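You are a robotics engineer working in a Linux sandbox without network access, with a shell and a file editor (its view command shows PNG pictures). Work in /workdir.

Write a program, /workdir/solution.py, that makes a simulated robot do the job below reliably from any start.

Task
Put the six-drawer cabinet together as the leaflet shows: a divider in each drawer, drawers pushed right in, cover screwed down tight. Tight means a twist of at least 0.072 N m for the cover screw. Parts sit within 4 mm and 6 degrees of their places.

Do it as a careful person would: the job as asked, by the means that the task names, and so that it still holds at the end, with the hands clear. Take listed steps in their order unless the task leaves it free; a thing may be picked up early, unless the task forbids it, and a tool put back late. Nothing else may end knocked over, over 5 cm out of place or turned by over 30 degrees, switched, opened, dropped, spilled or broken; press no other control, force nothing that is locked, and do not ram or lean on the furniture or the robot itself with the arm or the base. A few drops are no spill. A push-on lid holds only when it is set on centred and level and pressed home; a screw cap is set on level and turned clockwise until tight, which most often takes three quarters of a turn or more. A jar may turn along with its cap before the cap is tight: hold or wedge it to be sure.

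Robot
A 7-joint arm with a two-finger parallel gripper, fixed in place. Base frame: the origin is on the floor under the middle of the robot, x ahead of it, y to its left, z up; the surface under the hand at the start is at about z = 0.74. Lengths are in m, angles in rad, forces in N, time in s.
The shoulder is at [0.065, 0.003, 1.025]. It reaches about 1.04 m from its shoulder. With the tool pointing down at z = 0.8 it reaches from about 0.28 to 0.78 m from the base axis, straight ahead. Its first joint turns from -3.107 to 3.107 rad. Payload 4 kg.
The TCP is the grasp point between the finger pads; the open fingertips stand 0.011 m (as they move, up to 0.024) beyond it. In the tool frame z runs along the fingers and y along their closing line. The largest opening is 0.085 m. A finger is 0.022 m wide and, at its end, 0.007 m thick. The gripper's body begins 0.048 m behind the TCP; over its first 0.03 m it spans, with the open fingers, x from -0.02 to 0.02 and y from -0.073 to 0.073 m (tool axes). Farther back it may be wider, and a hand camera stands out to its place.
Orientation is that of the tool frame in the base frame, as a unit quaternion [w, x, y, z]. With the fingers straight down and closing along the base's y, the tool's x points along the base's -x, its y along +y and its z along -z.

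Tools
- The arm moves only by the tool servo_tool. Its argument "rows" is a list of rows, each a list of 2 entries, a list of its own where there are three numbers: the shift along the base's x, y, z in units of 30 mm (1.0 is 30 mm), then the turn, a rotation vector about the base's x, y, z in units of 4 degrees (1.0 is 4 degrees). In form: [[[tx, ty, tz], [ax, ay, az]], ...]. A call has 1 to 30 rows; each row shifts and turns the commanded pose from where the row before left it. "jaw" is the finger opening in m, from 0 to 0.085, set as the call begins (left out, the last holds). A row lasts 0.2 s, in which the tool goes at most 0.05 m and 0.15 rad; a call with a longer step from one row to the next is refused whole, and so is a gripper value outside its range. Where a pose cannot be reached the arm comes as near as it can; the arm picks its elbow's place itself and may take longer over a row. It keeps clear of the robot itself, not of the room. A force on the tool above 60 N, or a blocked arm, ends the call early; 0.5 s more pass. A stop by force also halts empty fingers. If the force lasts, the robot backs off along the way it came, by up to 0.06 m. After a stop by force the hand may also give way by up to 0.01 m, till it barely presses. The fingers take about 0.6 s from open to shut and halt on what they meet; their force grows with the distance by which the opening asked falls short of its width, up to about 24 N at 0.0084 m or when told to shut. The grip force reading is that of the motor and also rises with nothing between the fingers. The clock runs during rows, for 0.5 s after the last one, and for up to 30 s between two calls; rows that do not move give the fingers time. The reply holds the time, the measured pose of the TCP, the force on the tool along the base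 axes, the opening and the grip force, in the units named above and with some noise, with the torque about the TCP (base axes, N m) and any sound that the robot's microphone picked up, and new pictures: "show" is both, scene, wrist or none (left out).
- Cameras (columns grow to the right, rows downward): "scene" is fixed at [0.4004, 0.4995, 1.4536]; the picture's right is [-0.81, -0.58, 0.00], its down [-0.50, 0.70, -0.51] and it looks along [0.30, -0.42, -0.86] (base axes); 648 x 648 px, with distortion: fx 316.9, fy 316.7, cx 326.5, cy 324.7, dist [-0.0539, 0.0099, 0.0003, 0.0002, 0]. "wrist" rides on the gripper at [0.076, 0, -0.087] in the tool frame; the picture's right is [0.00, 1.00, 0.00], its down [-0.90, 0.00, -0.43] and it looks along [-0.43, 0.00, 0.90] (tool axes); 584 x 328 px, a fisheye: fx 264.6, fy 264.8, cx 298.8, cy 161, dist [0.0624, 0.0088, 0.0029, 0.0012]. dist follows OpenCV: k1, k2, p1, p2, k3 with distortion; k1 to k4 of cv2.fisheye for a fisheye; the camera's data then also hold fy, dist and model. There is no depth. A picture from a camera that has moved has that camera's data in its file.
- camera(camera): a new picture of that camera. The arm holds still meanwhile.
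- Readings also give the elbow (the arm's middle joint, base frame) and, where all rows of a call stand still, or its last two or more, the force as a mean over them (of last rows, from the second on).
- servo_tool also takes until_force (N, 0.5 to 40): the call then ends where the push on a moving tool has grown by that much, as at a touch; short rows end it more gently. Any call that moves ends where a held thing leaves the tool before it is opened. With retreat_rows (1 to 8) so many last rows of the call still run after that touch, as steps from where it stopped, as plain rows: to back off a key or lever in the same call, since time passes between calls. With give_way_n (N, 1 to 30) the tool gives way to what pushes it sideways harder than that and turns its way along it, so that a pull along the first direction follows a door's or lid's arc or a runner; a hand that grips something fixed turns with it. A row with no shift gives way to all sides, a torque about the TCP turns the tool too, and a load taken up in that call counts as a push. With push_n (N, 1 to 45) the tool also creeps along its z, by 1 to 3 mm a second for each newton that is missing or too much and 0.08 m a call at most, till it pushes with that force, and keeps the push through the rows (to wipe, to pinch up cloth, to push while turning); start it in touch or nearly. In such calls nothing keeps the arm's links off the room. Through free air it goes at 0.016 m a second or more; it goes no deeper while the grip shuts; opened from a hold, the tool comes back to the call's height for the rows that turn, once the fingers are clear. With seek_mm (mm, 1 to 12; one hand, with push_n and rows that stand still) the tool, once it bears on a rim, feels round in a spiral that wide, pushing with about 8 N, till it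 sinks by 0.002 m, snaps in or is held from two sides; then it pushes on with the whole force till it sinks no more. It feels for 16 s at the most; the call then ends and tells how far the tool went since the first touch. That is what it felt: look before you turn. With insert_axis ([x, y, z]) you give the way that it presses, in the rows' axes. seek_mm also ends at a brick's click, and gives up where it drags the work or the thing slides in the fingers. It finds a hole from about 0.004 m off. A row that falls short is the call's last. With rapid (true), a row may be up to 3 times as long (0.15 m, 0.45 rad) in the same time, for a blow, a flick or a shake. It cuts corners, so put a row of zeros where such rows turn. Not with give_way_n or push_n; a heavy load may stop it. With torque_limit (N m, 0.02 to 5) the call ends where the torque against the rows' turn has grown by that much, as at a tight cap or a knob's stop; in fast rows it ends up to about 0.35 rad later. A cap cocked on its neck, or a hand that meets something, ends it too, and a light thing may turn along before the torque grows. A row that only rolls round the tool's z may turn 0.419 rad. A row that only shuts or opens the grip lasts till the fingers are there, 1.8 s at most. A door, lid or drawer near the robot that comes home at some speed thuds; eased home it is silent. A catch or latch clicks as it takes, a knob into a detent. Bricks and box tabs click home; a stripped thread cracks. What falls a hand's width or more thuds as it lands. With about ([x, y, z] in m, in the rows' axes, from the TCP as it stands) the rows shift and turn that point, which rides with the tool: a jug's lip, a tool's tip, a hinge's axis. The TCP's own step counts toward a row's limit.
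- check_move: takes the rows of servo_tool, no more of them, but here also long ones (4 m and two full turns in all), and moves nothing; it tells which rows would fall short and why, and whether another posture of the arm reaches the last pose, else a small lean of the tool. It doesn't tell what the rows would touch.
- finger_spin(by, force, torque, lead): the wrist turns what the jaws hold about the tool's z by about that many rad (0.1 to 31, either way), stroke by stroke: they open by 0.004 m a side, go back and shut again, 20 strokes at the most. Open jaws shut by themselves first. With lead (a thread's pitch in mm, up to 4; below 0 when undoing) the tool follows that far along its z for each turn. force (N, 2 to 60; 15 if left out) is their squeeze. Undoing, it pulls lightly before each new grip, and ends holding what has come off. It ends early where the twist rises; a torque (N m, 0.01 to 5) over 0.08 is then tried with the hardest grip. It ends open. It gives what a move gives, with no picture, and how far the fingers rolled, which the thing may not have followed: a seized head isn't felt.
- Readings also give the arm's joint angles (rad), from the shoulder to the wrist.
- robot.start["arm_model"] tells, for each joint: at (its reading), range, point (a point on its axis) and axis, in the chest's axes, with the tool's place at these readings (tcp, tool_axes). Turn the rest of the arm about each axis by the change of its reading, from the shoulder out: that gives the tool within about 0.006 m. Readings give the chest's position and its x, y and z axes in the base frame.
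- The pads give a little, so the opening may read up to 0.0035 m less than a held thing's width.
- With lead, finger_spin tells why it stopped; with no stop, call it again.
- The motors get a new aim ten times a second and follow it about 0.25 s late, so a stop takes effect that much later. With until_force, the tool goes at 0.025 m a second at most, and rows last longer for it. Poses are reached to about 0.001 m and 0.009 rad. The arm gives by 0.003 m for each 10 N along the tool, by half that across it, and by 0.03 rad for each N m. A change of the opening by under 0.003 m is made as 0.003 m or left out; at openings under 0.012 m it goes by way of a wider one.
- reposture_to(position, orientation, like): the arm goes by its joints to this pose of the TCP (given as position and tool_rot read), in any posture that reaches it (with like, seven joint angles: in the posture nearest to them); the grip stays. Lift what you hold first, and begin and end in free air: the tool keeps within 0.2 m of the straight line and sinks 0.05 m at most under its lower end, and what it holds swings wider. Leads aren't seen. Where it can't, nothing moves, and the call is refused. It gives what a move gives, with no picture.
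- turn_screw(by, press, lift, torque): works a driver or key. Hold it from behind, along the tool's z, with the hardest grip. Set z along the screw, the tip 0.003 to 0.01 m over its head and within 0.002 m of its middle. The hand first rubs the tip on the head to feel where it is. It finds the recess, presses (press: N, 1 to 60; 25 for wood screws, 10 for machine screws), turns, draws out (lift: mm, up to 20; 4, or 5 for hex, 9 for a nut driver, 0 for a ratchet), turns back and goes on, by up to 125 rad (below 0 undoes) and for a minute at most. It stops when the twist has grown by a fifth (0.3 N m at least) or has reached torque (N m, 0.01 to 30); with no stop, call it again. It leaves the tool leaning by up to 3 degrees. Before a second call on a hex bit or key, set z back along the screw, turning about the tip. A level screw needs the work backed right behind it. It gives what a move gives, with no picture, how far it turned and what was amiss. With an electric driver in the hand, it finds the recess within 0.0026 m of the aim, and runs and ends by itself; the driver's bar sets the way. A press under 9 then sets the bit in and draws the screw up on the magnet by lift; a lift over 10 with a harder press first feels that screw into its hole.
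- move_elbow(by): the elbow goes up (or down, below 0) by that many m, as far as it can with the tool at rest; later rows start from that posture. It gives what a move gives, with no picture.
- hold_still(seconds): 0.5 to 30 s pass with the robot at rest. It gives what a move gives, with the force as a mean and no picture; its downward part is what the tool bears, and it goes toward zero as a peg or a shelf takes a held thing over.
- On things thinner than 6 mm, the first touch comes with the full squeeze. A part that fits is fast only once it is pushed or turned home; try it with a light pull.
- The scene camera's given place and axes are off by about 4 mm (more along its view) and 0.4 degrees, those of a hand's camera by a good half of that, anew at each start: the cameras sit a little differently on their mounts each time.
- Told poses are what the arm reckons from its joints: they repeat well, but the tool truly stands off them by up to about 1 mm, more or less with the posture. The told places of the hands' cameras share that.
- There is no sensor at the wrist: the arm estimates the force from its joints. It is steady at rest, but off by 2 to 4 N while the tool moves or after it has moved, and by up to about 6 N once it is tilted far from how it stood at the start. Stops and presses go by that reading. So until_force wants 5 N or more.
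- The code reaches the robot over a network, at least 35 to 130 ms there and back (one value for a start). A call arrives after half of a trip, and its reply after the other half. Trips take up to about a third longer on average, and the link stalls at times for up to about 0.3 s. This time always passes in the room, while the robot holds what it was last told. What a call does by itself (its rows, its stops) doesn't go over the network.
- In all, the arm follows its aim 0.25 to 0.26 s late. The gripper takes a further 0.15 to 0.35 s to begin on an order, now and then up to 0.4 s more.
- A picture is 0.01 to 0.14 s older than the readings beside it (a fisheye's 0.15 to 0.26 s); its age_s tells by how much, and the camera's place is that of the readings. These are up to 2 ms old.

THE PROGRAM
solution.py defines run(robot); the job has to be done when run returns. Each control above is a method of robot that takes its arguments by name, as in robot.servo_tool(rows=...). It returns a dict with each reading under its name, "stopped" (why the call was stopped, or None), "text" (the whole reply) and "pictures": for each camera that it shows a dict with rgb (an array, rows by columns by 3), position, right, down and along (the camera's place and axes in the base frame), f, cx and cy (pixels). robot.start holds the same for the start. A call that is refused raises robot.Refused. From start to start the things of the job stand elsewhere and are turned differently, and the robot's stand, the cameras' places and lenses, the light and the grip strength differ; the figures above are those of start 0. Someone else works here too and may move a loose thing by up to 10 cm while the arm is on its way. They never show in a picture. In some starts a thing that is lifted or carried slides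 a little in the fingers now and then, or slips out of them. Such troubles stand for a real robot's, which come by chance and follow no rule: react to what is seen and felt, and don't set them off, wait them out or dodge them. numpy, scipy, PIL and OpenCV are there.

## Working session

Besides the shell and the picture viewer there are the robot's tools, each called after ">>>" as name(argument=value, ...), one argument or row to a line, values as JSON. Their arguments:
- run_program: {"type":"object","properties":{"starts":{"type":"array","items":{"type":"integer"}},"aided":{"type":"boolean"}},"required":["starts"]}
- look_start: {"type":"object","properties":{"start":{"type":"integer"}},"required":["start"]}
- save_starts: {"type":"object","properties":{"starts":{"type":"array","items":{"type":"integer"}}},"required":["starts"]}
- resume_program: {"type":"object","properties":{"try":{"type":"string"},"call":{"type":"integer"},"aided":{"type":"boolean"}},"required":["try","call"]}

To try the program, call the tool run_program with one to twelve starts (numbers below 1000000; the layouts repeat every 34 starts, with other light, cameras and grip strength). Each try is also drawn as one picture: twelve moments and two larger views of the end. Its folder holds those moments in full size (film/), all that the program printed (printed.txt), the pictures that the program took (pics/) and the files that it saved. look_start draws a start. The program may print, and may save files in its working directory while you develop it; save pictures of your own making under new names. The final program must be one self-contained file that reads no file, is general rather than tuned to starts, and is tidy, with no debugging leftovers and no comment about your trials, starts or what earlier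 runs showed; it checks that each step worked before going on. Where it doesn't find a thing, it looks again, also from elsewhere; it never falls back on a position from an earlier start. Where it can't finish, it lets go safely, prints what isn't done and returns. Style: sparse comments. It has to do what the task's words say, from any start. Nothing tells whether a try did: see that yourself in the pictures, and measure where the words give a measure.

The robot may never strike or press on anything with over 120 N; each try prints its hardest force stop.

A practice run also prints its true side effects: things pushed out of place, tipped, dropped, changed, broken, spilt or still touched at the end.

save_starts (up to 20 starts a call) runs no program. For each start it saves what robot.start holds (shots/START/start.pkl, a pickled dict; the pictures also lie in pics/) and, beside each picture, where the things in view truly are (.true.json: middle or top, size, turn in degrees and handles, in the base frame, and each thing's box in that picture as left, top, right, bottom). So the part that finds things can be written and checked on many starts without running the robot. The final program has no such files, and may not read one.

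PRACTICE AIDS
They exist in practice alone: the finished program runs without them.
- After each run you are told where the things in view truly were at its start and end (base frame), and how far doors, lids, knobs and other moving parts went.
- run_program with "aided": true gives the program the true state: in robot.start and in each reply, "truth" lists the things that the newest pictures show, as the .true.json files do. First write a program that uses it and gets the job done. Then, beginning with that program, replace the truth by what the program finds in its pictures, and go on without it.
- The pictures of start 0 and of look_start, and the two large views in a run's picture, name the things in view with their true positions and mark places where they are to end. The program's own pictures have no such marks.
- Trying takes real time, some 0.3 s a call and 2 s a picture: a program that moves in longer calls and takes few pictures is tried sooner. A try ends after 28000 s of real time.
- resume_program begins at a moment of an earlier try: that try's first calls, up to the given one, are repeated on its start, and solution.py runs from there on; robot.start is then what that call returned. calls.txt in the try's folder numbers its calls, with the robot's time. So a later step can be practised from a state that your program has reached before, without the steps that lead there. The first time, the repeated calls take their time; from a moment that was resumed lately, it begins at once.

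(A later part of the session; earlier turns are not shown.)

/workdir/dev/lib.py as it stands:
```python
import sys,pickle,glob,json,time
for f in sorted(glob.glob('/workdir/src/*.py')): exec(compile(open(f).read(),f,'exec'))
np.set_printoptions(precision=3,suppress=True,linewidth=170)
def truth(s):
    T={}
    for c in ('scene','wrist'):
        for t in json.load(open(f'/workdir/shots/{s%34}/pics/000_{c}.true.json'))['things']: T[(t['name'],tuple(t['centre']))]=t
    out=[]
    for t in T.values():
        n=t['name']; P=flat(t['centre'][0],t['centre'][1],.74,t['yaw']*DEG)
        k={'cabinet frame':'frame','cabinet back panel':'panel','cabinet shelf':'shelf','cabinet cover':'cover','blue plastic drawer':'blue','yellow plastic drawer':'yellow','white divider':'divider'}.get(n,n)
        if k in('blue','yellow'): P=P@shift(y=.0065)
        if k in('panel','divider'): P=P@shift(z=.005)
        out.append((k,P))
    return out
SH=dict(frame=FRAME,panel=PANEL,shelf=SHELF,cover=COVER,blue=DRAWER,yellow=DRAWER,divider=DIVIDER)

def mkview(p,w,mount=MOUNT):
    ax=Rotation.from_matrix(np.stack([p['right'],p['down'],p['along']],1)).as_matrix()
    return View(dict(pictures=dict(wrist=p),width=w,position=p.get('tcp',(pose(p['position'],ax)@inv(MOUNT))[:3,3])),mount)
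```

```bash
cd /workdir && cat src/c_parts.py src/e_map.py
```

```text
# ---------------------------------------------------------------- the parts (mm, origin at the middle of the foot)

BAYS = (-0.057, 0.0, 0.057)
DRAWER_HOME = -0.0003
SLIGHT = range(-20, 21, 10)
SLOTS = [(i - 2.5) * 34 for i in range(6)]
LANDS = [-102.6] + [y + side for y in SLOTS for side in (-2.2, 2.2)] + [102.6]

FRAME = Shape([[-100, 100, -57.8, 57.8, 4, 15.6]]
              + mirrored([[87.9, 100, -57.8, 57.8, 15.6, 88], [84.25, 87.9, -54.5, 48.5, 15.6, 49.8],
                          [27.2, 29.9, -53.75, 48.3, 15.6, 49.8]])
              + mirrored([[84.25, 87.9, 54.5, 57.8, 15.6, 88]], 'xy'),
              rings=[(x, 0, 88, 2.67) for x in (-94, 94)], hidden=mirrored([[92, 96, 38, 42, 88, 92]], 'xy'))
COVER = Shape([[-100, 100, -58, 58, 2, 7]], rings=[(x, y, 7, 2.65) for x in (-94, 94) for y in (-40, 0, 40)],
              hidden=[[-52, 52, -6, 6, 7, 44], [-80, 80, -45, 45, 0, 2]])
SHELF = Shape([[-87, 87, -51, 51, 0, 3.5]] + mirrored([[27.2, 29.9, -51, 51, 3.5, 36.8], [84.4, 87, -51, 51, 3.5, 36.8]]))
PANEL = Shape([[-87, 87, -1.8, 1.8, 0, 71]], step=5)
STAND = Shape([[-70, 70, -19.8, 19.8, 0, 5]] + mirrored([[-70, 70, 2.2, 19.8, 5, 20]], 'y'))
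DRAWER = Shape([[-26, 26, -50, 50, 0, 3.3], [-11, 11, -63, -50, 4, 13.5]] + mirrored([[23.4, 26, -50, 50, 3.3, 32]])
               + mirrored([[-23.4, 23.4, 47.4, 50, 3.3, 32]], 'y'), hidden=mirrored([[20.5, 23.4, 2, 4.5, 3.3, 30]], 'xy'))
DIVIDER = Shape([[-22.5, 22.5, -1.5, 1.5, 0, 27]], step=3)
RACK = Shape([[-29.8, 29.8, -102.6, 102.6, 0, 5], [-29.8, 29.8, 102.6, 145, 0, 12.9]]
             + [[-29.8, 29.8, a, b, 5, 13.6] for a, b in zip(LANDS[::2], LANDS[1::2])])
SCREW = Turned([(2.1, 0, 13.5), (4.15, 13.5, 17.5)])
HEAD = Turned([(4.15, 0, 0)])
PADS = Lines([[(-10.9, 42.6, -22), (-10.9, 42.6, 5)], [(-6, 42.6, 11), (6, 42.6, 11)], [(11, 45.5, 7.3), (11, 48, 7.3)],
              [(11, 44.1, -22), (11, 44.1, 5)], [(11, 49.2, -22), (11, 49.2, 5)], [(11, 45.5, -26.4), (11, 48, -26.4)]])


def fingertip(width):
    """How far the fingertips stand beyond the TCP."""
    return 0.0242 - 0.05715 * (1 - np.sqrt(1 - (width / 0.1143 - 0.087) ** 2))


def finger_boxes(width):
    half, tip = width * 500, fingertip(width) / MM
    boxes = mirrored([[-11.5, 11.5, half - 0.5, half + 8, tip - 38, tip + 0.5],
                      [-14, 14, half + 2, half + 17, tip - 48, tip - 22],
                      [-20, 20, 0.6 * half, half + 30, -48, tip - 42]], 'y') + [[-22, 22, -73, 73, -80, -48]]
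    return np.array(boxes).reshape(-1, 3, 2) * MM


@functools.cache
def hand(width):
    """Boxes round the fingers, the gripper's body, the camera and the wrist, and points all over them."""
    rear = np.array([[-42, 42, -48, 48, -170, -85], [42, 102, -40, 40, -170, -78], [-56, -42, -20, 20, -140, -80],
                     [-42, 42, -42, 42, -350, -190]])
    boxes = np.concatenate([finger_boxes(width), rear.reshape(-1, 3, 2) * MM])
    spots = [[np.linspace(a, b, 2 + int((b - a) / (0.007 - 0.12 * min(0, box[2, 1])))) for a, b in box] for box in boxes]
    return boxes, np.concatenate([list(itertools.product(*axes)) for axes in spots])


def contacts(shape, T, width, margins):
    """For each margin, how many points of a shape and of the hand, at pose T in its frame, are that near the other."""
    boxes, points = hand(width)
    points = apply(T, points)
    points = points[inside(np.c_[shape.low, shape.high][None], points, 0.015)]
    edges = apply(inv(T), shape.skin) if len(points) else points
    return np.array([inside(shape.boxes, points, margin).sum() + inside(boxes, edges, margin).sum() for margin in margins])


class Grip:
    """A pinch: the fingertips' pose in a part's frame, the thickness there, and what speaks against it."""

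    def __init__(self, tip, width, cost, sort=None):
        self.width, self.opening, self.cost, self.sort = width, min(width + 0.015, 0.085), cost, sort
        self.pose = tip @ shift(z=-fingertip(width))

    def suits(self, place, floor):
        """Whether the hand comes from above and clears the floor when the part has this pose."""
        T = place @ self.pose
        return T[2, 2] < -0.4 and (hand(self.width)[1] @ T[2, :3]).min() + T[2, 3] > floor - 0.7 * MM


def grips(at, yaws, thick, leans=(0,), cost=0.0):
    """Pinches from above with the fingertips at a point (mm), leaning about the closing line."""
    return [Grip(flat(*np.array(at) * MM, yaw * DEG) @ turn(y=lean * DEG) @ DOWN, thick * MM, cost + abs(lean) / 25)
            for yaw in yaws for lean in leans]


def off_middle(z, thick, offset):
    """Pinches on a long part, moved toward one end so that the camera has that end in sight."""
    return [grips((side * offset(lean), 0, z), [90 + side * 90], thick, [lean])[0] for side in (-1, 1) for lean in SLIGHT]


def screw_pinches():
    """Grips on a lying screw, across it or aslant. A leaning pad's edge has to pass under the middle of what it meets."""
    head, tip = apply(LYING, [(0, 0, 0.0155), (0, 0, 0)])
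    found = []
    for heading, lean, inset in itertools.product(range(0, 360, 15), (0, 8, 15, 22, 30, 38), np.array([3, 5, 8, 11]) * MM):
        frame, slope = flat(*head[:2], 0.0003, heading * DEG), np.tan(lean * DEG)
        along, aside, _ = apply(inv(frame), tip)
        if inset * slope < 0.0024 and (abs(aside) < MM or (inset + along) * slope < 0.0012):
            pad = inv(LYING) @ frame @ shift(-inset, 0.4 * aside) @ turn(y=-lean * DEG) @ shift(0.011) @ DOWN
            cost = lean / 80 + 15 * abs(aside) + 0.001 / inset
            found += [Grip(pad @ turn(z=back * np.pi), 0.0085 + 0.6 * abs(aside), cost, (heading, back)) for back in (0, 1)]
    return found


@functools.cache
def pinches(kind):
    """Grips from all round across each of a kind's bars: deep, shallow, or with the tips flush with a far face."""
    if kind.shape is SCREW:
        return screw_pinches()
    found = []
    for bar, (axis, box) in enumerate(kind.bars):
        box = np.reshape(box, (3, 2)) * MM
        across, *plane = np.roll(np.eye(3), -'xyz'.index(axis), 0)
        half, plane = np.ptp(box, axis=1) / 2, np.array(plane)
        face = np.array(list(itertools.product(np.arange(-29, 30, 2) / 30, repeat=2))) @ (plane * half)
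        for angle in range(0, 360, 15):
            z = np.array([np.cos(angle * DEG), np.sin(angle * DEG)]) @ plane
            x = np.cross(across, z)
            for side in np.linspace(-1, 1, 11) * max((face @ x).max(), 0.018):
                strip = face[np.abs(face @ x - side) < 0.0105] @ z
                if not len(strip):
                    continue
                flush = [(abs(n) @ half - 0.0003 - side * (n @ x) - 0.011 * abs(n @ x)) / (n @ z)
                         for n in np.r_[plane, -plane] if n @ z > 0.3]
                for depth in {round(min(d, strip.min() + 0.016), 4) for d in flush + [1, strip.min() + 0.007]}:
                    area = np.sum(strip < depth) * np.prod(plane @ half) / (15 * MM) ** 2
                    tip = pose(box.mean(1) + side * x + depth * z, np.c_[x, across, z])
                    lever = np.linalg.norm(plane @ (tip[:3, 3] - kind.shape.centre))
                    for back in (0, 1) if area > 3 else ():
                        cost = 1.2 / np.sqrt(area) + kind.heft * lever
                        found.append(Grip(tip @ turn(z=back * np.pi), 2 * half @ across, cost, (bar, angle, back)))
    return [grip for grip in found
            if not any(contacts(kind.shape, grip.pose, width, [0]) for width in (grip.opening, grip.width + 0.0015))]


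def resting(shape, *turns, sunk=0.0):
    """The shape after each of these turns (degrees about x and y), on the level z = 0 with its centre over the origin."""
    turns = [turn(x * DEG, y * DEG) for x, y in turns]
    return [shift(*-apply(R, shape.centre)[:2], -apply(R, shape.corners)[:, 2].min() - sunk) @ R for R in turns]


class Kind:
    """What a part looks like from above, how it is held to fit it, where else it can be pinched, and how it can rest.

    The stances come in ranks, the proper one first; those that are sunk stand in a slot of the holder.
    """

    def __init__(self, shape, colour, levels=(), holds=(), bars=(), stances=None, even=True, holder=None, heft=6):
        self.shape, self.colour, self.levels, self.grips, self.bars = shape, colour, levels, holds, bars
        self.even, self.holder, self.heft = even, holder, heft
        self.foot = shape.boxes[0] if shape is DRAWER else np.c_[shape.low, shape.high]
        self.stances = stances or [[np.eye(4)]]


def drawer_kind(colour):
    bars = [('x', [-26, 26, -50, 50, 0, 32]), ('z', [-26, 26, -50, 50, 0, 32]), ('x', [-11, 11, -63, -50, 4, 13.5])]
    bars += [('x', wall) for wall in mirrored([[23.4, 26, -50, 50, 0, 32]])]
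    bars += [('y', wall) for wall in mirrored([[-26, 26, 47.4, 50, 0, 32]], 'y')]
    return Kind(DRAWER, colour, (0.003, 0.028), grips((0, -48.7, 18), (0, 180), 2.6), bars,
                [[np.eye(4)], resting(DRAWER, (0, 90), (0, -90), (-90, 0)), resting(DRAWER, (180, 0))], even=False)


LYING = shift(-0.0087, 0, 0.0021) @ turn(y=81 * DEG)
KINDS = {
    'frame': Kind(FRAME, 'teal', (0.015, 0.045), bars=[('x', [-29.9, 29.9, -40, 40, 15.6, 49.8])], even=False, heft=40),
    'cover': Kind(COVER, 'teal', (0.005,), off_middle(26, 12, lambda lean: 8 - 0.4 * lean),
                  [('y', [-50, 50, -6, 6, 20, 44]), ('z', [-100, 100, -58, 58, 2, 7])], heft=15),
    'blue drawer': drawer_kind('blue'),
    'yellow drawer': drawer_kind('yellow'),
    'rack': Kind(RACK, 'wood', (0.003, 0.015), even=False),
    'stand': Kind(STAND, 'wood', (0.003, 0.015)),
    'shelf': Kind(SHELF, 'grey', (0.003, 0.015), grips((0, 0, 15), (90, 270), 59.8, SLIGHT[:-1]),
                  [('x', [a, b, -51, 51, 0, 36.8])
                   for a, b in ((-29.9, 29.9), (27.2, 29.9), (-29.9, -27.2), (84.4, 87), (-87, -84.4))],
                  [[np.eye(4)], resting(SHELF, (90, 0), (-90, 0)), resting(SHELF, (180, 0))], heft=12),
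    'back panel': Kind(PANEL, 'wood', (), off_middle(48, 3.6, lambda lean: max(0, 22 + 2.1 * lean)),
                       [(axis, [-87, 87, -1.8, 1.8, 0, 71]) for axis in 'yz'],
                       [resting(PANEL, (0, 0), (180, 0), sunk=0.014), resting(PANEL, (0, 90), (0, -90), sunk=0.014),
                        resting(PANEL, (90, 0), (-90, 0))], holder='stand', heft=12),
    'divider': Kind(DIVIDER, 'grey', (), grips((0, 0, 13), (0, 180), 3),
                    [(axis, [-22.5, 22.5, -1.5, 1.5, 0, 27]) for axis in 'xyz'],
                    [resting(DIVIDER, (0, 0), (180, 0), sunk=0.0055), resting(DIVIDER, (90, 0), (-90, 0))], holder='rack'),
    # A lying screw is taken by its head between the pads' corners, which leaves its tip free.
    'screw': Kind(SCREW, 'grey', (), grips((0, 0, 12.5), range(0, 360, 30), 8.5) + grips((-6.7, 0, 10.6), [0], 8.5, [-18])
                  + grips((0, 0, 12.5), range(0, 360, 45), 8.5, (-15, 15), 0.7), stances=[[LYING]]),
}
SEATS = {'stand': [shift(z=0.005)], 'rack': [shift(0, y * MM, 0.005) for y in SLOTS]}
TOPS = {'stand': 0.02, 'rack': 0.0136, 'cover': 0.007}


class Part:
    def __init__(self, name, place=np.eye(4), base=None):
        self.name, self.kind, self.shape, self.pose = name, KINDS[name], KINDS[name].shape, place
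        self.base, self.load = None, []
        self.fallen, self.misses, self.tries = False, 0, []
        self.rest_on(base)

    def move_to(self, place):
        for part in self.load:
            part.move_to(place @ inv(self.pose) @ part.pose)
        self.pose = place

    def rest_on(self, base):
        if self.base:
            self.base.load.remove(self)
        self.base = base
        if base:
            base.load.append(self)

    def root(self):
        return self.base.root() if self.base else self

    def family(self):
        return [self] + [part for rider in self.load for part in rider.family()]

    def whole(self):
        shape = self.shape
        for part in self.family()[1:]:
            if part.shape is not SCREW:
                shape = shape.bearing(part.shape, inv(self.pose) @ part.pose)
        return shape

    @property
    def fitted(self):
        return self.base is not None and self.base.name not in SEATS

    @property
    def centre(self):
        return apply(self.pose, self.shape.centre)


# ---------------------------------------------------------------- the table seen from above

CELL = 0.004
GRID = np.stack(np.meshgrid(np.arange(0, 1.15, CELL), np.arange(-0.75, 0.85, CELL), indexing='ij'), -1)


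def cells_at(z):
    return np.c_[GRID.reshape(-1, 2), np.full(GRID[..., 0].size, z)]


def cells_under(points):
    cells = np.clip(np.rint((points[:, :2] - GRID[0, 0]) / CELL).astype(int), 0, np.array(GRID.shape[:2]) - 1)
    return cells[:, 0], cells[:, 1]


def footprint(shape, T, margin=0.0):
    """The cells under a shape, and within the margin of it."""
    corners = apply(T, shape.corners + margin * np.sign(shape.corners - shape.centre))
    hull = cv2.convexHull(np.int32(16 * (corners[:, :2] - GRID[0, 0]) / CELL)[:, ::-1].copy())
    return cv2.fillConvexPoly(np.zeros(GRID.shape[:2], np.uint8), hull, 1, shift=4) > 0


class Plan:
    """The colours that a set of pictures shows on levels above the table."""

    def __init__(self, views, height, table):
        self.views, self.height, self.table, self.levels = views, height, table, {}

    def level(self, z):
        if z not in self.levels:
            points = cells_at(self.height + z)
            labels = [np.where(view.shows(points), view.colours(points, self.table), -1) for view in self.views]
            self.levels[z] = np.array(labels, np.int8).reshape(-1, *GRID.shape[:2])
        return self.levels[z]

    def share(self, colours, heights):
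        """Per cell, the share of the pictures that show one of the colours; zero where none looks."""
        labels = np.concatenate([self.level(z) for z in heights])
        return np.isin(labels, [COLOURS.index(c) for c in colours]).sum(0) / np.maximum((labels >= 0).sum(0), 1)

    def top(self):
        """The cells of the table top with what stands on it: the oblong that shows most table, drawn out to the back."""
        worth = (1.5 * self.share(['table'], [0]) - 0.5) * (self.level(0) >= 0).any(0)
        grid, options = np.stack(np.mgrid[0:1.2:0.012, -0.9:0.9:0.012], -1), []
        for yaw in np.arange(-60, 61, 1.5) * DEG:
            R = turn(z=yaw)[:2, :2]
            sums = ndimage.map_coordinates(worth, ((grid @ R.T - GRID[0, 0]) / CELL).T, order=1).T.cumsum(0).cumsum(1)
            near, far = np.triu_indices(len(sums), 20)
            bands = sums[far] - sums[near]
            gains = bands - np.minimum.accumulate(bands, axis=1)
            band, left = np.unravel_index(gains.argmax(), gains.shape)
            options.append((gains.max(), R, grid[near[band], bands[band, :left + 1].argmin()], grid[far[band], left]))
        _, R, low, high = max(options, key=lambda option: option[0])
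        return ((GRID @ R > low) & (GRID @ R < high + [0.15, 0.012])).all(2)

    def bare_round(self, shape, T):
        """The share of the cells round a standing shape where the table shows."""
        return np.mean(self.share(['table'], [0])[footprint(shape, T, 0.014) & ~footprint(shape, T, 0.004)] > 0.2)

    def clutter(self, parts):
        """Points over covered table that no picture sees past, to the table or to one of the parts."""
        bare = np.any([self.share(['table'], [0]) > 0.3] + [footprint(part.shape, part.pose, 0.004) for part in parts], 0)
        space = np.stack([cells_at(self.height + z).reshape(*bare.shape, 3)[::2, ::2]
                          for z in np.arange(0.012, 0.25, 0.012)])
        solid, sights = np.tile((self.top & ~bare)[::2, ::2], (len(space), 1, 1)), np.zeros(space.shape[:3], int)
        for view in self.views:
            points = space[solid]
            shown = view.shows(points)
            past = shown & (view.colours(points, self.table) == 0)
            for part in parts:
                box, eye = np.c_[part.shape.low - 0.005, part.shape.high + 0.005], view.camera[:3, 3]
                ray = np.flatnonzero(shown & ~past)
                past[ray] = hides(box[None], apply(inv(part.pose), eye), apply(inv(part.pose), 9 * points[ray] - 8 * eye))
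            sights[solid] += shown
            solid[solid.copy()] = ~past
        lumps = ndimage.label(solid & (sights > 1))[0]
        return cKDTree(space[(lumps > 0) & np.isin(lumps, lumps[0])])

    def oblongs(self, colours, heights, size, count):
        """The poses (up to a half turn) of the patches most like an oblong of this size and colour."""
        fill = np.float32(np.clip((self.share(colours, heights) - 0.35) / 0.5, 0, 1))
        xy = np.stack(np.meshgrid(*[np.arange(-40, 41) * CELL] * 2, indexing='ij'), -1)
        yaws, scores = np.arange(0, 180, 4) * DEG, []
        for yaw in yaws:
            out = (np.abs(xy @ turn(z=yaw)[:2, :2]) - np.array(size) / 2).max(2)
            inner, outer = np.clip(0.5 - out / CELL, 0, 1), np.clip(3.5 - out / CELL, 0, 1)
            rim = outer - inner
            scores.append(cv2.filter2D(fill, -1, np.float32(inner / inner.sum() - 0.8 * rim / rim.sum())))
        best, which, found = np.max(scores, 0) * self.top, np.argmax(scores, 0), []
        while len(found) < count and best.max() > 0.25:
            cell = np.unravel_index(best.argmax(), best.shape)
            found.append(flat(*GRID[cell], self.height, yaws[which[cell]]))
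            local = (GRID - GRID[cell]) @ found[-1][:2, :2]
            best[(np.abs(local) < np.array(size) / 2 + 0.4 * min(size)).all(2)] = 0
        return found

    def strays(self, part, parts, fixtures, area):
        """Spots in the area where the part's colour shows beside the known parts, the likeliest first."""
        cells = np.argwhere((self.top & area)[::2, ::2])
        heights = self.height + np.arange(0.002, 0.14, 0.006)
        points = np.concatenate([np.c_[GRID[2 * cells[:, 0], 2 * cells[:, 1]], np.full(len(cells), z)] for z in heights])
        marks = np.maximum(evidence(self.views, points, part.kind.colour, self.table, parts) - 0.15, 0)
        marks[marks > 0] *= np.where(fixtures.query(points[marks > 0], distance_upper_bound=0.02)[0] < 1, 0.02, 1)
        field = np.zeros(GRID[::2, ::2].shape[:2] + heights.shape)
        field[cells[:, 0], cells[:, 1]] = marks.reshape(len(heights), -1).T
        field = ndimage.gaussian_filter(field, np.linalg.norm(part.shape.high - part.shape.centre) / 0.022, mode='constant')
        peaks = np.argwhere((field == ndimage.maximum_filter(field, 5)) & (field > 0.002))
        spots = np.c_[GRID[2 * peaks[:, 0], 2 * peaks[:, 1]], heights[peaks[:, 2]]]
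        return spots[np.argsort(-field[tuple(peaks.T)] / (0.02 + np.sum((spots - part.centre)[:, :2] ** 2, 1)))]

    def specks(self, colour, z, left_out):
        """Small spots on a plain ground of this colour and level, each after its clarity."""
        points, total, count = cells_at(self.height + z + 0.003), 0, 0
        for view in self.views:
            ground, odd = view.ground(17)
            odd = cv2.GaussianBlur(np.minimum(odd, 0.7), (0, 0), 1.5)
            plain = view.shows(points) & (ground.colours(points, self.table) == COLOURS.index(colour))
            plain = plain.reshape(left_out.shape)
            pixels = np.float32(view.project(points)).reshape(GRID.shape)
            total, count = total + plain / (cv2.remap(odd, pixels, None, cv2.INTER_LINEAR) + 0.02) ** 2, count + plain
        odd = np.where(left_out, 0.08, np.where(count > 1, np.sqrt(count / (total + 1e-6)), 0.7))
        ring = np.abs(np.hypot(*np.mgrid[-5:6, -5:6]) - 4.7) < 0.6
        clarity = (odd / ndimage.percentile_filter(odd, 75, footprint=ring)) * (count > 1) * self.top * ~left_out
        cells = np.argwhere((clarity == ndimage.maximum_filter(clarity, 5)) & (clarity > 1.8))
        return [(clarity[i, j], np.r_[GRID[i, j], self.height + z]) for i, j in cells]
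```

```bash
cd /workdir && cat src/b_arm.py; cat dev/lv.py dev/q44.py dev/off.py dev/ed.py; cat build.sh
```

```text
# ---------------------------------------------------------------- the arm

class Kinematics:
    def __init__(self, start):
        model, chest = start['arm_model'], np.array(start['chest axes'], float).T
        self.range = np.array(model['range'])
        self.points = np.array(model['point']) @ chest.T + start['chest position']
        self.axes = unit(np.array(model['axis']) @ chest.T)
        self.tool = pose(chest @ model['tcp'] + start['chest position'], chest @ np.array(model['tool_axes']).T)
        self.shoulder = np.r_[self.points[0, :2], self.points[1, 2]]
        self.hand = np.linalg.norm(self.tool[:3, 3] - self.points[5])
        self.span = np.linalg.norm(self.points[[3, 5]] - [self.shoulder, self.points[3]], axis=1).sum()

    def polar(self, p):
        d = p[:2] - self.shoulder[:2]
        return np.hypot(*d), np.arctan2(d[1], d[0])

    def spare(self, T):
        """How much farther the arm could stretch at this pose."""
        return self.span - np.linalg.norm(T[:3, 3] - self.hand * T[:3, 2] - self.shoulder)

    def joints(self, T):
        """Joint angles for a pose, with the elbow up."""
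        wrist = T[:3, 3] - self.hand * T[:3, 2]
        radius, bearing = self.polar(wrist)
        upper = np.linalg.norm(self.points[3] - self.shoulder)
        fore = self.span - upper
        d = min(np.linalg.norm(wrist - self.shoulder), self.span - 1e-4)
        elbow = np.arccos(np.clip((d * d - upper ** 2 - fore ** 2) / (2 * upper * fore), -1, 1))
        lift = np.arctan2(radius, wrist[2] - self.shoulder[2])
        lift -= np.arctan2(fore * np.sin(elbow), upper + fore * np.cos(elbow))
        R = inv(turn(z=bearing) @ turn(y=lift + elbow)) @ T @ turn(z=np.pi)
        return np.array([bearing, lift, 0, elbow, -np.arctan2(R[1, 2], R[0, 2]),
                         np.arccos(np.clip(R[2, 2], -1, 1)), -np.arctan2(R[2, 1], -R[2, 0])])

    def winding(self, T):
        """How far the tool is turned about its own axis, counted on beyond a half turn."""
        q = self.joints(T)
        back = np.pi * np.round(q[4] / np.pi) * (q[5] < 0.5)
        return q[0] + (q[4] - back) * np.cos(q[5]) + wrap(q[6] + back)

    def strain(self, T):
        """Grows from zero as a pose nears the arm's limits; over 1 it is hardly within reach."""
        q = self.joints(T)
        margin = np.minimum(q - self.range[:, 0], self.range[:, 1] - q)
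        return max(0, 1 - (self.spare(T) - 0.008) / 0.03, 1 - margin[[1, 3, 5]].min() / 0.25, 1.1 - margin[6] / 0.6,
                   1.5 - q[5] / 0.35, (abs(q[4]) - 1.4) / 0.6)


def lean_and_yaw(T):
    """A tool's orientation as a yaw from DOWN and a lean that follows it."""
    axis = np.cross(-UP, T[:3, 2])
    lean = unit(axis) * np.arctan2(np.linalg.norm(axis), -T[2, 2])
    return lean, yaw_of(turn(*-lean) @ T @ DOWN)


def tool_pose(at, yaw, lean=(0, 0, 0)):
    return pose(at) @ turn(*lean) @ turn(z=yaw) @ DOWN


class Arm:
    def __init__(self, robot):
        self.robot, self.kin, self.path = robot, Kinematics(robot.start), []
        self.note(robot.start)

    def note(self, reply, aim=None, free=False):
        """Takes in a reply. Rows go on from the commanded pose, which the measured one scatters about."""
        w, x, y, z = reply['tool_rot']
        self.tool = pose(reply['position'], Rotation.from_quat([x, y, z, w]).as_matrix())
        if aim is None or reply['stopped'] or gap(aim, self.tool)[0] > 6 * MM or gap(aim, self.tool)[1] > 3 * DEG:
            self.aim, self.readings = self.tool, 1
        elif not free:
            self.aim = aim
        else:
            self.readings = min(self.readings + 1, 6)
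            self.aim = nudge(aim, step_to(aim, self.tool) / self.readings, aim)
        self.joints, self.force = np.array(reply['joint angles']), np.array(reply['force'])
        self.width, self.stopped, self.reply = reply['width'], reply['stopped'], reply
        return reply

    def between(self, A, B, pace, spin):
        """Poses on the way from A to B; the wrist turns the way that its last joint allows."""
        (lean_a, yaw_a), (lean_b, yaw_b) = lean_and_yaw(A), lean_and_yaw(B)
        sweep = wrap(yaw_b - yaw_a)
        if abs(sweep) > 0.3:
            needed = self.kin.winding(B) - self.kin.winding(A)
            if gap(A, self.aim)[1] < DEG:
                needed -= 2 * np.pi * np.round((self.joints[6] - self.kin.joints(A)[6]) / (2 * np.pi))
            sweep = needed + wrap(sweep - needed)
        count = int(max(np.linalg.norm(B[:3, 3] - A[:3, 3]) / pace,
                        np.hypot(sweep, np.linalg.norm(lean_b - lean_a)) / spin)) + 1
        return [tool_pose(A[:3, 3] + t * (B[:3, 3] - A[:3, 3]), yaw_a + t * sweep, lean_a + t * (lean_b - lean_a))
                for t in np.arange(1, count + 1) / count]

    def move(self, *goals, pace=0.04, spin=0.11, rest=0, show='none', **options):
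        """Goes through the poses in straight lines; False if the arm was stopped on the way."""
        path = [self.aim]
        for goal in goals:
            path += self.between(path[-1], goal, pace, spin)
        self.path = path = path + path[-1:] * rest
        rows = [[((B[:3, 3] - A[:3, 3]) / 0.03).tolist(), (rotvec(B @ inv(A)) / (4 * DEG)).tolist()]
                for A, B in zip(path, path[1:])]
        for i in range(0, len(rows), 30):
            reply = self.robot.servo_tool(rows=rows[i:i + 30], show=show if i + 30 >= len(rows) else 'none', **options)
            end = path[min(i + 30, len(rows))]
            self.note(reply, end, bool(goals) and 'until_force' not in options)
            if not self.stopped and (gap(end, self.tool)[0] > 8 * MM or gap(end, self.tool)[1] > 4 * DEG):
                self.stopped = 'it fell short'
            if self.stopped:
                return False
        return True

    def way_back(self):
        """The last few poses that the tool has passed, the latest first."""
        passed = np.argmin([np.dot(gap(T, self.tool), (1, 0.2)) for T in self.path])
        return self.path[max(0, passed - 4):passed][::-1]

    def settle(self, goal, points, tolerance):
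        """The joints move in small jumps: eases the pose on till points that ride with the tool stand near their aims."""
        for _ in range(10):
            if np.linalg.norm((apply(goal, points) - apply(self.tool, points))[:, :2], axis=1).max() < tolerance:
                break
            self.move(nudge(self.aim, 0.3 * step_to(self.tool, goal), self.aim))

    def reposture(self, T):
        x, y, z, w = Rotation.from_matrix(T[:3, :3]).as_quat().tolist()
        self.note(self.robot.reposture_to(position=T[:3, 3].tolist(), orientation=[w, x, y, z],
                                          like=self.kin.joints(T).tolist()))

    def open(self, width, show='none'):
        return self.note(self.robot.servo_tool(rows=[[[0, 0, 0], [0, 0, 0]]], jaw=float(width), show=show), self.aim)

    def within_reach(self, T):
        """The pose, drawn toward the shoulder as far as the arm needs."""
        while self.kin.polar(T[:3, 3])[0] > 0.2 and (self.kin.spare(T) < 0.012
                                                     or self.kin.joints(T)[5] > self.kin.range[5, 1] - 0.08):
            T = pose(0.004 * unit((self.kin.shoulder - T[:3, 3]) * [1, 1, 0])) @ T
        return T

    def route(self, goal, rise):
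        """Poses that lead up, round the shoulder and over to the goal; rise tells how far a pose is too low."""
        def raised(T):
            return self.within_reach(shift(z=max(0, rise(T))) @ T)

        above = [raised(self.aim), raised(goal)]
        (radius_a, bearing_a), (radius_b, bearing_b) = (self.kin.polar(T[:3, 3]) for T in above)
        steps = self.between(*above, 0.03, 0.1)
        for i, T in enumerate(steps[:-1], 1):
            t = i / len(steps)
            radius = radius_a + t * (radius_b - radius_a)
            radius -= max(0, radius - 0.55) * min(1, abs(bearing_b - bearing_a) / 0.6) * np.sin(np.pi * t)
            bearing = bearing_a + t * (bearing_b - bearing_a)
            T[:2, 3] = self.kin.shoulder[:2] + radius * np.array([np.cos(bearing), np.sin(bearing)])
        return above[:1] + [raised(T) for T in steps] + [goal]
# lv.py run scale half idx...  overlay of logged locate() results
exec(open('/workdir/dev/fv.py').read())
FAR=[]
def largs(i):
    _,call,name,vs,spot,h,tone,parts,r=LOG[i][:9]; FAR[:]=[view(*v) for v in (LOG[i][9] if len(LOG[i])>9 else [])]
    return Part(name),[view(*v) for v in vs],spot,h,tone,[Part(n,T) for n,T in parts],r
def lshow(part,V,T,parts,half,sc,txt):
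    out=[]
    for v in V:
        u=v.project(apply(T,part.shape.centre)).round().astype(int); x=int(np.clip(u[0],half,584-half)); y=int(np.clip(u[1],half,328-half))
        out.append(draw(v,[(part.shape,T)],(x-half,y-half,x+half,y+half),sc,txt,parts))
    return out
if sys.argv[0].endswith('lv.py'):
    ims=[]
    for a in sys.argv[3:]:
        if 'start' in a: load(a); continue
        part,V,spot,h,tone,parts,r=largs(int(a)); ims+=lshow(part,V,r[0],parts,int(sys.argv[2]),float(sys.argv[1]),a)
    sheet(ims,4)
exec(open('/workdir/dev/lv.py').read())
load(sys.argv[1]); ims=[]
for i in map(int,sys.argv[2:]):
    _,call,name,vs,spot,height,table,parts,r,far=LOG[i]; print(name,'table',table)
    for c,cam in vs:
        v=view(c,cam); u=np.rint(v.project(spot)).astype(int); h=90; u=u.clip(h,[584-h,328-h]); sl=np.s_[u[1]-h:u[1]+h,u[0]-h:u[0]+h]
        im=v.image[sl][...,::-1]; im=np.uint8(np.clip(im/np.percentile(im,99.5)*255,0,255)); k=v.likeness(KINDS[name].colour,table)[sl]
        ims.append(np.vstack([cv2.resize(im,None,fx=2,fy=2),cv2.resize(np.uint8(np.dstack([127+127*k]*3)),None,fx=2,fy=2)]))
        p=np.rint(v.project(spot)).astype(int); print("  ",c,p,v.camera[:3,3],v.camera[:3,2])
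sheet(ims,4)
# offline Job from a logged snapshot: J=job(run, call)
exec(open('/workdir/dev/lv.py').read())
_w=open('/workdir/dev/wrap.py').read(); exec(_w[_w.index('def unsnap'):_w.index('_sv2 =')])
class Fake:
    Refused=KeyError
    def __init__(s,n): s.start=pickle.load(open(f'/workdir/shots/{n%34}/start.pkl','rb'))
def scans():
    c=[k for k in sorted(PIC) if PIC[k][1]>0.08 and PIC[k][0]['position'][2]>1.1]; out=[]
    for k in c:
        if out and len(out[-1])<10 and k-out[-1][-1]<4: out[-1].append(k)
        else: out.append([k])
    return [o for o in out if len(o)==10]
def job(run,call):
    load(run); S=[e for e in LOG if e[0]=='snap' and e[1]<=call][-1][2]
    J=unsnap(Fake(int(run.split('start')[1])),S); sc=[o for o in scans() if o[0]<=call][-1]
    J.plan=Plan([view(c,None,J.mount) for c in sc],J.height,J.tone); J.clutter=J.plan.clutter(J.parts); return J
def sub(p,*pairs):
    p='/workdir/src/'+p; s=open(p).read()
    for a,b in zip(pairs[::2],pairs[1::2]):
        assert s.count(a)==1,(p,a,s.count(a)); s=s.replace(a,b)
    open(p,'w').write(s)
#!/bin/bash
# build.sh final | dev [extra.py]
cd /workdir
if [ "$1" = final ]; then cat src/*.py > solution.py; else (cat src/*.py; echo "VERBOSE = ${V:-0}"; cat dev/wrap.py $2) > solution.py; fi
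python -c "import ast;ast.parse(open('solution.py').read())" && wc -l solution.py
```

```bash
cd /workdir && cat dev/fv.py | head -60; cat dev/wrap.py | head -120; ls runs | tail -20
```

```text
# fv.py run scale cols box(x0,y0,x1,y1|auto|full) idx...   overlay logged fits (cN = plain picture of call N)
exec(open('/workdir/dev/lib.py').read())
def load(run):
    global LOG,PIC
    import os
    d=glob.glob(f'/workdir/runs/*{run}')[-1] if not os.path.isdir(run) else run
    LOG=pickle.load(open(d+'/log.pkl','rb')); PIC={e[1]:(e[2],e[3],d) for e in LOG if e[0]=='view'}
def view(call,cam=None,mount=MOUNT):
    p,w,d=PIC[call]; p=dict(p); f=sorted(glob.glob(d+'/pics/*_wrist.png'),key=lambda x:int(x.split('/')[-1].split('_')[0])); calls=sorted(PIC)
    best=[x for x in f if np.allclose(json.load(open(x[:-3]+'json'))['position'],p['position'],atol=6e-5)] if len(f)!=len(calls)+1 else [f[calls.index(call)+1]]
    p['rgb']=cv2.imread(best[0])[:,:,::-1].copy(); v=mkview(p,w,mount); v.call=call
    if cam is not None: v.camera=cam
    return v
class O:
    def __init__(s,n,T): s.shape=globals()[n]; s.pose=T
def args(i):
    _,call,n,T,vs,doubt,pivot,oth,r=LOG[i]
    if isinstance(n,str): sh=globals()[n]
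    else: sh=copy.copy(FRAME); sh.boxes,sh.points,sh.tangents=n
    return sh,T,[view(*v) for v in vs],doubt,pivot,[O(*o) for o in oth],r
def draw(v,items,box,sc,text='',others=()):
    x0,y0,x1,y1=box; im=v.image[y0:y1,x0:x1,::-1]; im=(im/np.percentile(im,99))**0.7
    im=cv2.resize(np.clip(im*255,0,255).astype(np.uint8),None,fx=sc,fy=sc,interpolation=cv2.INTER_CUBIC)
    for sh,T in items:
        e=Edges(v,sh,T,others,2); e.match(0.7); m=e.weights*np.exp(-np.linalg.norm(e.found-e.pixels,axis=1)**2)
        for u,k in zip(e.pixels,m): cv2.circle(im,tuple(np.round(((u-[x0,y0]+0.5)*sc-0.5)*16).astype(int)),14,(0,255,0) if k>.4 else (0,0,255),-1,cv2.LINE_AA,4)
    cv2.putText(im,text,(5,18),0,0.6,(0,0,255),2); return im
def sheet(ims,cols,out='/workdir/v/a.png'):
    while len(ims)%cols: ims.append(np.zeros_like(ims[0]))
    cv2.imwrite(out,np.vstack([np.hstack(ims[i:i+cols]) for i in range(0,len(ims),cols)]))
if __name__=='__main__' and sys.argv[0].endswith('fv.py'):
    load(sys.argv[1]); sc=float(sys.argv[2]); box=(0,0,584,328) if sys.argv[4]=='full' else tuple(map(int,sys.argv[4].split(','))); ims=[]
    for a in sys.argv[5:]:
        if a[0]=='c': ims.append(draw(view(int(a[1:])),[],box,sc,a))
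        else:
            A=[args(int(i)) for i in a.split('+')]; ims.append(draw(A[0][2][0],[(q[0],q[6][0]) for q in A],box,sc,a,A[0][5] if len(A)==1 else ()))
    sheet(ims,int(sys.argv[3]))


# ---- dev logging
import pickle, traceback, time
FUSE = [None]; JOB = [None]; PLAN = [lambda part: None]; LOG = []; LINES = []; CALL = [0]; TRUTH = [None]; NOW = [0]
def say(*a): LINES.append('%4d %5.0f ' % (CALL[0], NOW[0]) + ' '.join(str(x) for x in a))
def six(D): return '(%.1f %.1f %.1f | %.1f %.1f %.1f)' % (*(D[:3, 3] * 1e3), *(rotvec(D) / DEG))
SHN = {id(v): k for k, v in list(globals().items()) if isinstance(v, Shape)}
class Spy:
    def __init__(s, r): s.r = r; s.start = r.start; s.Refused = r.Refused
    def drop(s, k):
        rows = k['rows']
        if FUSE[0] >= len(rows): FUSE[0] -= len(rows); return s.r.servo_tool(**k)
        n, FUSE[0] = FUSE[0], None; Z = [[[0, 0, 0], [0, 0, 0]]]
        if n: s.r.servo_tool(**dict(k, rows=rows[:n], show='none')); CALL[0] += 1
        s.r.servo_tool(rows=(rows[n:n + 3] + Z * 3)[:3], jaw=min(0.085, JOB[0].grip.width + 0.012), until_force=10) if 'until_force' in k else s.r.servo_tool(rows=(rows[n:n + 3] + Z * 3)[:3], jaw=min(0.085, JOB[0].grip.width + 0.012))
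        s.r.servo_tool(rows=Z * 3); CALL[0] += 2
        rep = s.r.servo_tool(rows=Z, jaw=0, show=k.get('show', 'none')); rep['stopped'] = 'INJECTED at z %.0f' % (rep['position'][2] * 1e3 - 740); return rep
    def __getattr__(s, n):
        f = getattr(s.r, n)
        def g(**k):
            try: rep = s.drop(k) if n == 'servo_tool' and FUSE[0] is not None and JOB[0].held and 'jaw' not in k else f(**k)
            except s.Refused as e: say('REFUSED', n, str(e)[:200]); raise
            CALL[0] += 1; NOW[0] = rep.get('time', NOW[0])
            if rep.get('truth'): TRUTH[0] = rep['truth']; LOG.append(('truth', CALL[0], rep['truth']))
            for p in (rep.get('pictures') or {}).values(): p['call'] = CALL[0]
            extra = [l for l in rep.get('text', '').split('\n') if not l.startswith(('time', 'position', 'tool_rot', 'force:', 'torque:', 'width', 'grasp_force', 'joint angles', 'elbow', 'chest', 'truth', 'pictures', 'picture', 'mean force', 'joints allow', 'force stops', 'stops so far')) and l.strip()]
            if 'as much as was asked' in (rep.get('stopped') or ''): say('  touch', rep['stopped'][11:17], 'z%.1f' % (rep['position'][2] * 1e3 - 740))
            elif rep.get('stopped') or extra: say('  !', n, 'z%.0f' % (rep.get('position', [0, 0, 0])[2] * 1e3 - 740), (rep.get('stopped') or '')[:60], '|'.join(e for e in extra if not e.startswith('stopped'))[:130])
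            LOG.append(('call', CALL[0], n, k, {a: b for a, b in rep.items() if a not in ('pictures', 'truth', 'text')}))
            return rep
        return g
_View = View.__init__
def _vi(s, reply, *a, **k):
    _View(s, reply, *a, **k); picture = s.lens; s.call = picture.get('call', 0)
    LOG.append(('view', s.call, dict({a: b for a, b in picture.items() if a != 'rgb'}, tcp=reply['position']), s.width))
View.__init__ = _vi
_fit = fit; QUIET = [0]
def nm(sh): return SHN.get(id(sh)) or (sh.boxes, sh.points, sh.tangents)
def lab(sh): return SHN.get(id(sh), 'whole%d' % len(sh.boxes))
def fit(shape, T, views, doubt, pivot=None, others=(), **k):
    r = _fit(shape, T, views, doubt, pivot, others, **k); P = T if pivot is None else pivot
    if not QUIET[0]:
        say('   fit', len(LOG), lab(shape), six(inv(P) @ r[0] @ inv(T) @ P), '%.2f/%d' % r[1:3])
        LOG.append(('fit', CALL[0], nm(shape), T, [(v.call, v.camera) for v in views], doubt, pivot, [(SHN.get(id(o.shape)), o.pose) for o in others], r))
    return r
def quiet(f):
    def g(*a, **k):
        QUIET[0] += 1
        try: return f(*a, **k)
        finally: QUIET[0] -= 1
    return g
_fh = quiet(fit_held)
def fit_held(shape, T, view, pivot, others):
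    r = _fh(shape, T, view, pivot, others); P = pivot
    say('   HELD', len(LOG), SHN.get(id(shape)), six(inv(P) @ r[0] @ inv(T) @ P), '%.2f/%d' % r[1:3])
    LOG.append(('fit', CALL[0], SHN.get(id(shape)), T, [(view.call, view.camera)], None, pivot, [(SHN.get(id(o.shape)), o.pose) for o in others], r))
    return r
_pe = plate_end
def plate_end(*a):
    r = _pe(*a); say('   end %.1f' % (r * 1e3)); return r
_cal = quiet(calibrate)
def calibrate(*a):
    r = _cal(*a); say('calibrate', six(inv(MOUNT) @ r[0]), round(r[1], 4)); return r
_facing = facing
def facing(shape, *a):
    r = _facing(shape, *a)
    if not QUIET[0]: say('   facing', SHN.get(id(shape)), round(r, 2))
    return r
_find = quiet(Bench.find)
def _c(s, part, *a):
    r = _find(s, part, *a); T = part.pose; FOUND.append('%s %.2f(%.0f,%.0f,%.0f)' % (part.name[:5], r, T[0, 3] * 1e3, T[1, 3] * 1e3, yaw_of(T) / DEG)); return r
Bench.find = _c; FOUND = []
_sv = Bench.survey
def _s(s, *a):
    try: return _sv(s, *a)
    finally: say('found', ' '.join(FOUND)); FOUND.clear()
Bench.survey = _s
_move = Arm.move
def _m(s, *g, **k):
    r = _move(s, *g, **k)
    if g and VERBOSE: say('   mv', 'err', six(inv(pose(g[-1][:3, 3])) @ s.tool @ inv(pose(axes=g[-1][:3, :3]))), 'z%.1f' % (s.tool[2, 3] * 1e3 - 740), 'F', s.force.round(1).tolist(), 'w%.1f' % (s.width * 1e3), 'q%.1f %.1f' % (s.joints[2], s.joints[6]))
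    return r
Arm.move = _m
_settle = Arm.settle
def _st(s, goal, points, tol):
    global VERBOSE
    c, v, VERBOSE = CALL[0], VERBOSE, 0; e = lambda: np.linalg.norm((apply(goal, points) - apply(s.tool, points))[:, :2], axis=1).max() * 1e3
    a = e(); r = _settle(s, goal, points, tol); VERBOSE = v; say('   settle %.2f -> %.2f in %d' % (a, e(), CALL[0] - c)); return r
Arm.settle = _st
def trace(cls, n):
    f = getattr(cls, n)
    def g(s, *a, **k):
        JOB[0] = s
        if n in ('install', 'screw_in') and not s.held and not (LOG[-1][0] == 'snap'): LOG.append(('snap', CALL[0], snap(s)))
        if n == 'take': FUSE[0] = None; a[0].t0 = NOW[0]
        if n != 'install': say(n, *[x.name if isinstance(x, Part) else x if isinstance(x, (str, int)) else 'w%.0f c%.2f %s' % (x.width * 1e3, x.cost, x.sort) if isinstance(x, Grip) else '' for x in a])
        c = CALL[0]
        try: r = f(s, *a, **k)
        except Exception as e:
            if not isinstance(e, (Mishap, s.robot.Refused)): raise KeyboardInterrupt(' '.join(traceback.format_exc().split())[-400:])
            if not hasattr(e, 'said'): e.said = 1; say('  MISHAP in', n, e)
            raise
        if n == 'take': FUSE[0] = PLAN[0](a[0])
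        if n == 'release': FUSE[0] = None
        if n == 'install' and CALL[0] > c: say('  => ', r.name, six(inv(s.frame.pose) @ r.pose))
        return r
    setattr(cls, n, g)
for n in ('take', 'insert', 'release', 'install', 'fetch', 'put_back', 'slot_in', 'lay_down', 'recover', 'set_down', 'screw_in', 'tighten', 'find_screw', 'feel_in', 'transfer', 'inspect', 'push_in', 'hunt', 'drag', 'slide'):
    trace(Job, n)
_loc = quiet(locate)
def locate(part, views, far, spot, height, table, parts):
    t = time.process_time(); r = _loc(part, views, far, spot, height, table, parts)
    say('LOCATE', len(LOG), part.name, 'spot', (spot * 1e3).round().tolist(), 'at', (apply(r[0], part.shape.centre) * 1e3).round(1).tolist(), 'up', r[0][2, :3].round(2).tolist(), 'merit %.2f' % r[1], '%.0fs' % (time.process_time() - t))
    LOG.append(('locate', CALL[0], part.name, [(v.call, v.camera) for v in views], spot, height, table, [(p.name, p.pose) for p in parts], r, [(v.call, v.camera) for v in far]))
    return r
_hh = Job.head_height
def _h(s, *a):
    r = _hh(s, *a); say('head', r and round(r * 1e3, 1)); return r
Job.head_height = _h
041_start55
042_start22
042_start31
043_start26
043_start30
044_start10
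044_start17
044_start22
044_start31
044_start33
044_start55
045_start31
046_start108
046_start109
046_start110
046_start111
046_start118
046_start121
046_start124
046_start126
```

```bash
cd /workdir && python dev/q44.py 046_start124 1334 1399
```

```text
shelf table [ 0.116 -0.291  4.904]
   440 [297 116] [ 0.609 -0.382  0.976] [ 0.798  0.356 -0.487]
   442 [ 291 -767] [ 0.604 -0.209  0.976] [-0.815  0.312 -0.487]
   443 [298  59] [ 0.789 -0.279  1.084] [-0.25   0.098 -0.963]
   444 [299 117] [ 0.727 -0.079  0.975] [ 0.355 -0.798 -0.487]
shelf table [ 0.116 -0.291  4.904]
   462 [297 117] [ 0.609 -0.382  0.955] [ 0.795  0.357 -0.49 ]
   464 [ 289 -717] [ 0.615 -0.215  0.956] [-0.812  0.317 -0.49 ]
   465 [298  66] [ 0.796 -0.283  1.064] [-0.251  0.099 -0.963]
   466 [298 116] [ 0.728 -0.079  0.956] [ 0.351 -0.798 -0.489]
```

View /workdir/v/a.png

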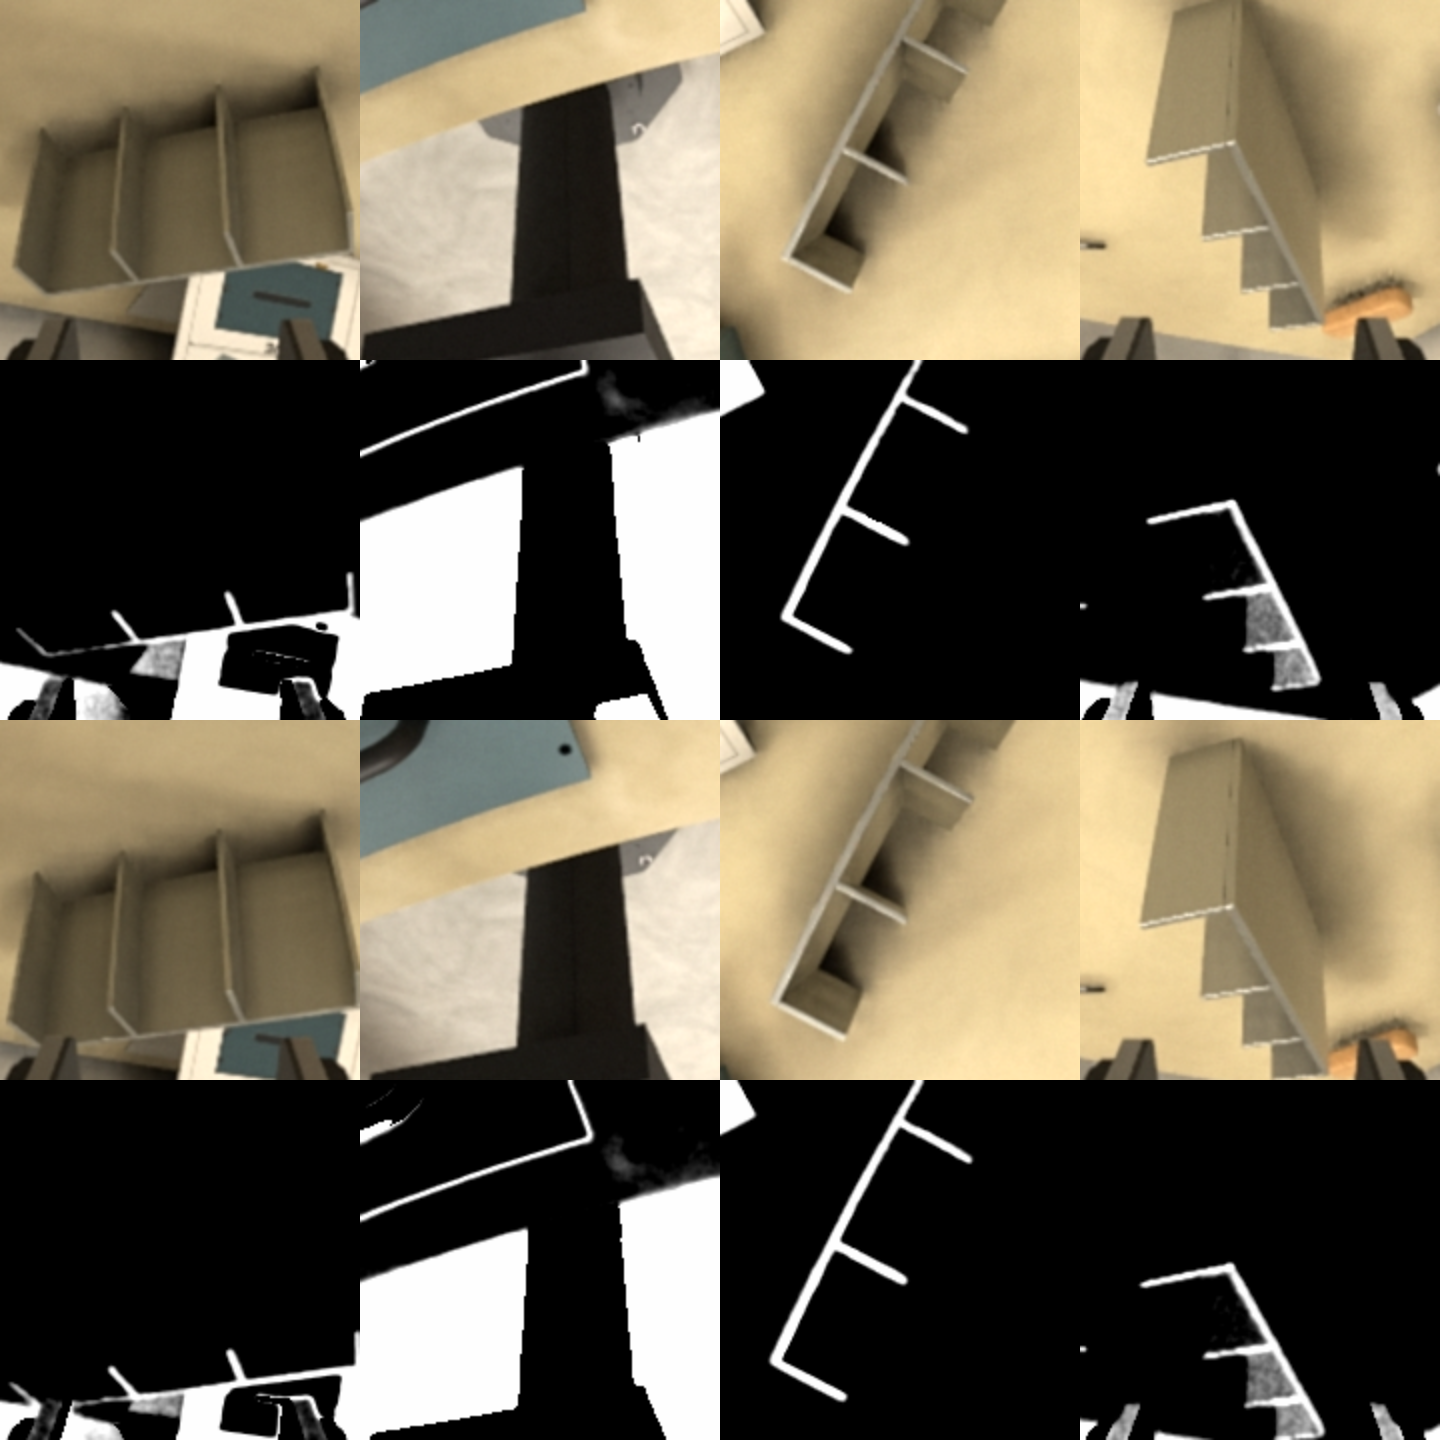

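```bash
cd /workdir && grep -nE "MISHAP|LOCATE|fetch|transfer|hunt|drag|found|take |=>" runs/046_start124/printed.txt | head -20; ls runs/046_start124; cat dev/r.sh
```

```text
calls.txt
film
film.png
log.pkl
log.txt
pics
printed.txt
solution.py
#!/bin/bash
# compact report
for d in "$@"; do for r in /workdir/runs/$d; do echo "== $(basename $r)"; python - $r <<'P'
import sys,re
L=open(sys.argv[1]+'/log.txt').read().split('\n'); out=[]; taps=0; infeel=0
for l in L:
    t=l[11:].strip(); c=l[:4].strip()
    if t.startswith('feel_in'): infeel=1; taps=0
    if infeel and t.startswith('touch'): taps+=1; continue
    if infeel and (t.startswith('release') or 'MISHAP' in t): infeel=0; out.append('taps%d'%taps)
    if t.startswith('head'): out.append('h'+t[5:])
    elif 'finger_spin' in t: out.append('s'+re.search(r'rolled: (\S+?)\|',t+'|').group(1)[:4]+('!' if 'twist' in t or 'hard' in t else ''))
    elif t.startswith('touch'): out.append('T%s:%s'%(c,t.split('z')[-1][:-2]))
    elif t.startswith('take'): out.append('['+t[5:8]+']')
    elif t.startswith('MISHAP'): out.append('\n %s !! %s'%(c,t[10:90]))
    elif t.startswith('!') and 'stops so far' not in t[:40]: out.append('\n %s %s'%(c,t[:75]))
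    elif t.startswith(('transfer','lay_down','put_back','push_in','REFUSED','drag','slide')): out.append('<%s %s>'%(c,t[:50]))
    elif t.startswith('LOCATE'): out.append('\n %s %s'%(c,re.sub(r'spot.*?\] ','',t)[:-3]))
    elif t.startswith('lying') and 'lying' not in (out or [''])[-1][:0]: out.append('ly'+t.split()[-1])
    elif t.startswith(('END','PRINT','cpu','RESULT')): out.append('\n %s %s'%(l[:10],t[:400]))
print(' '.join(out))
P
done; done
```

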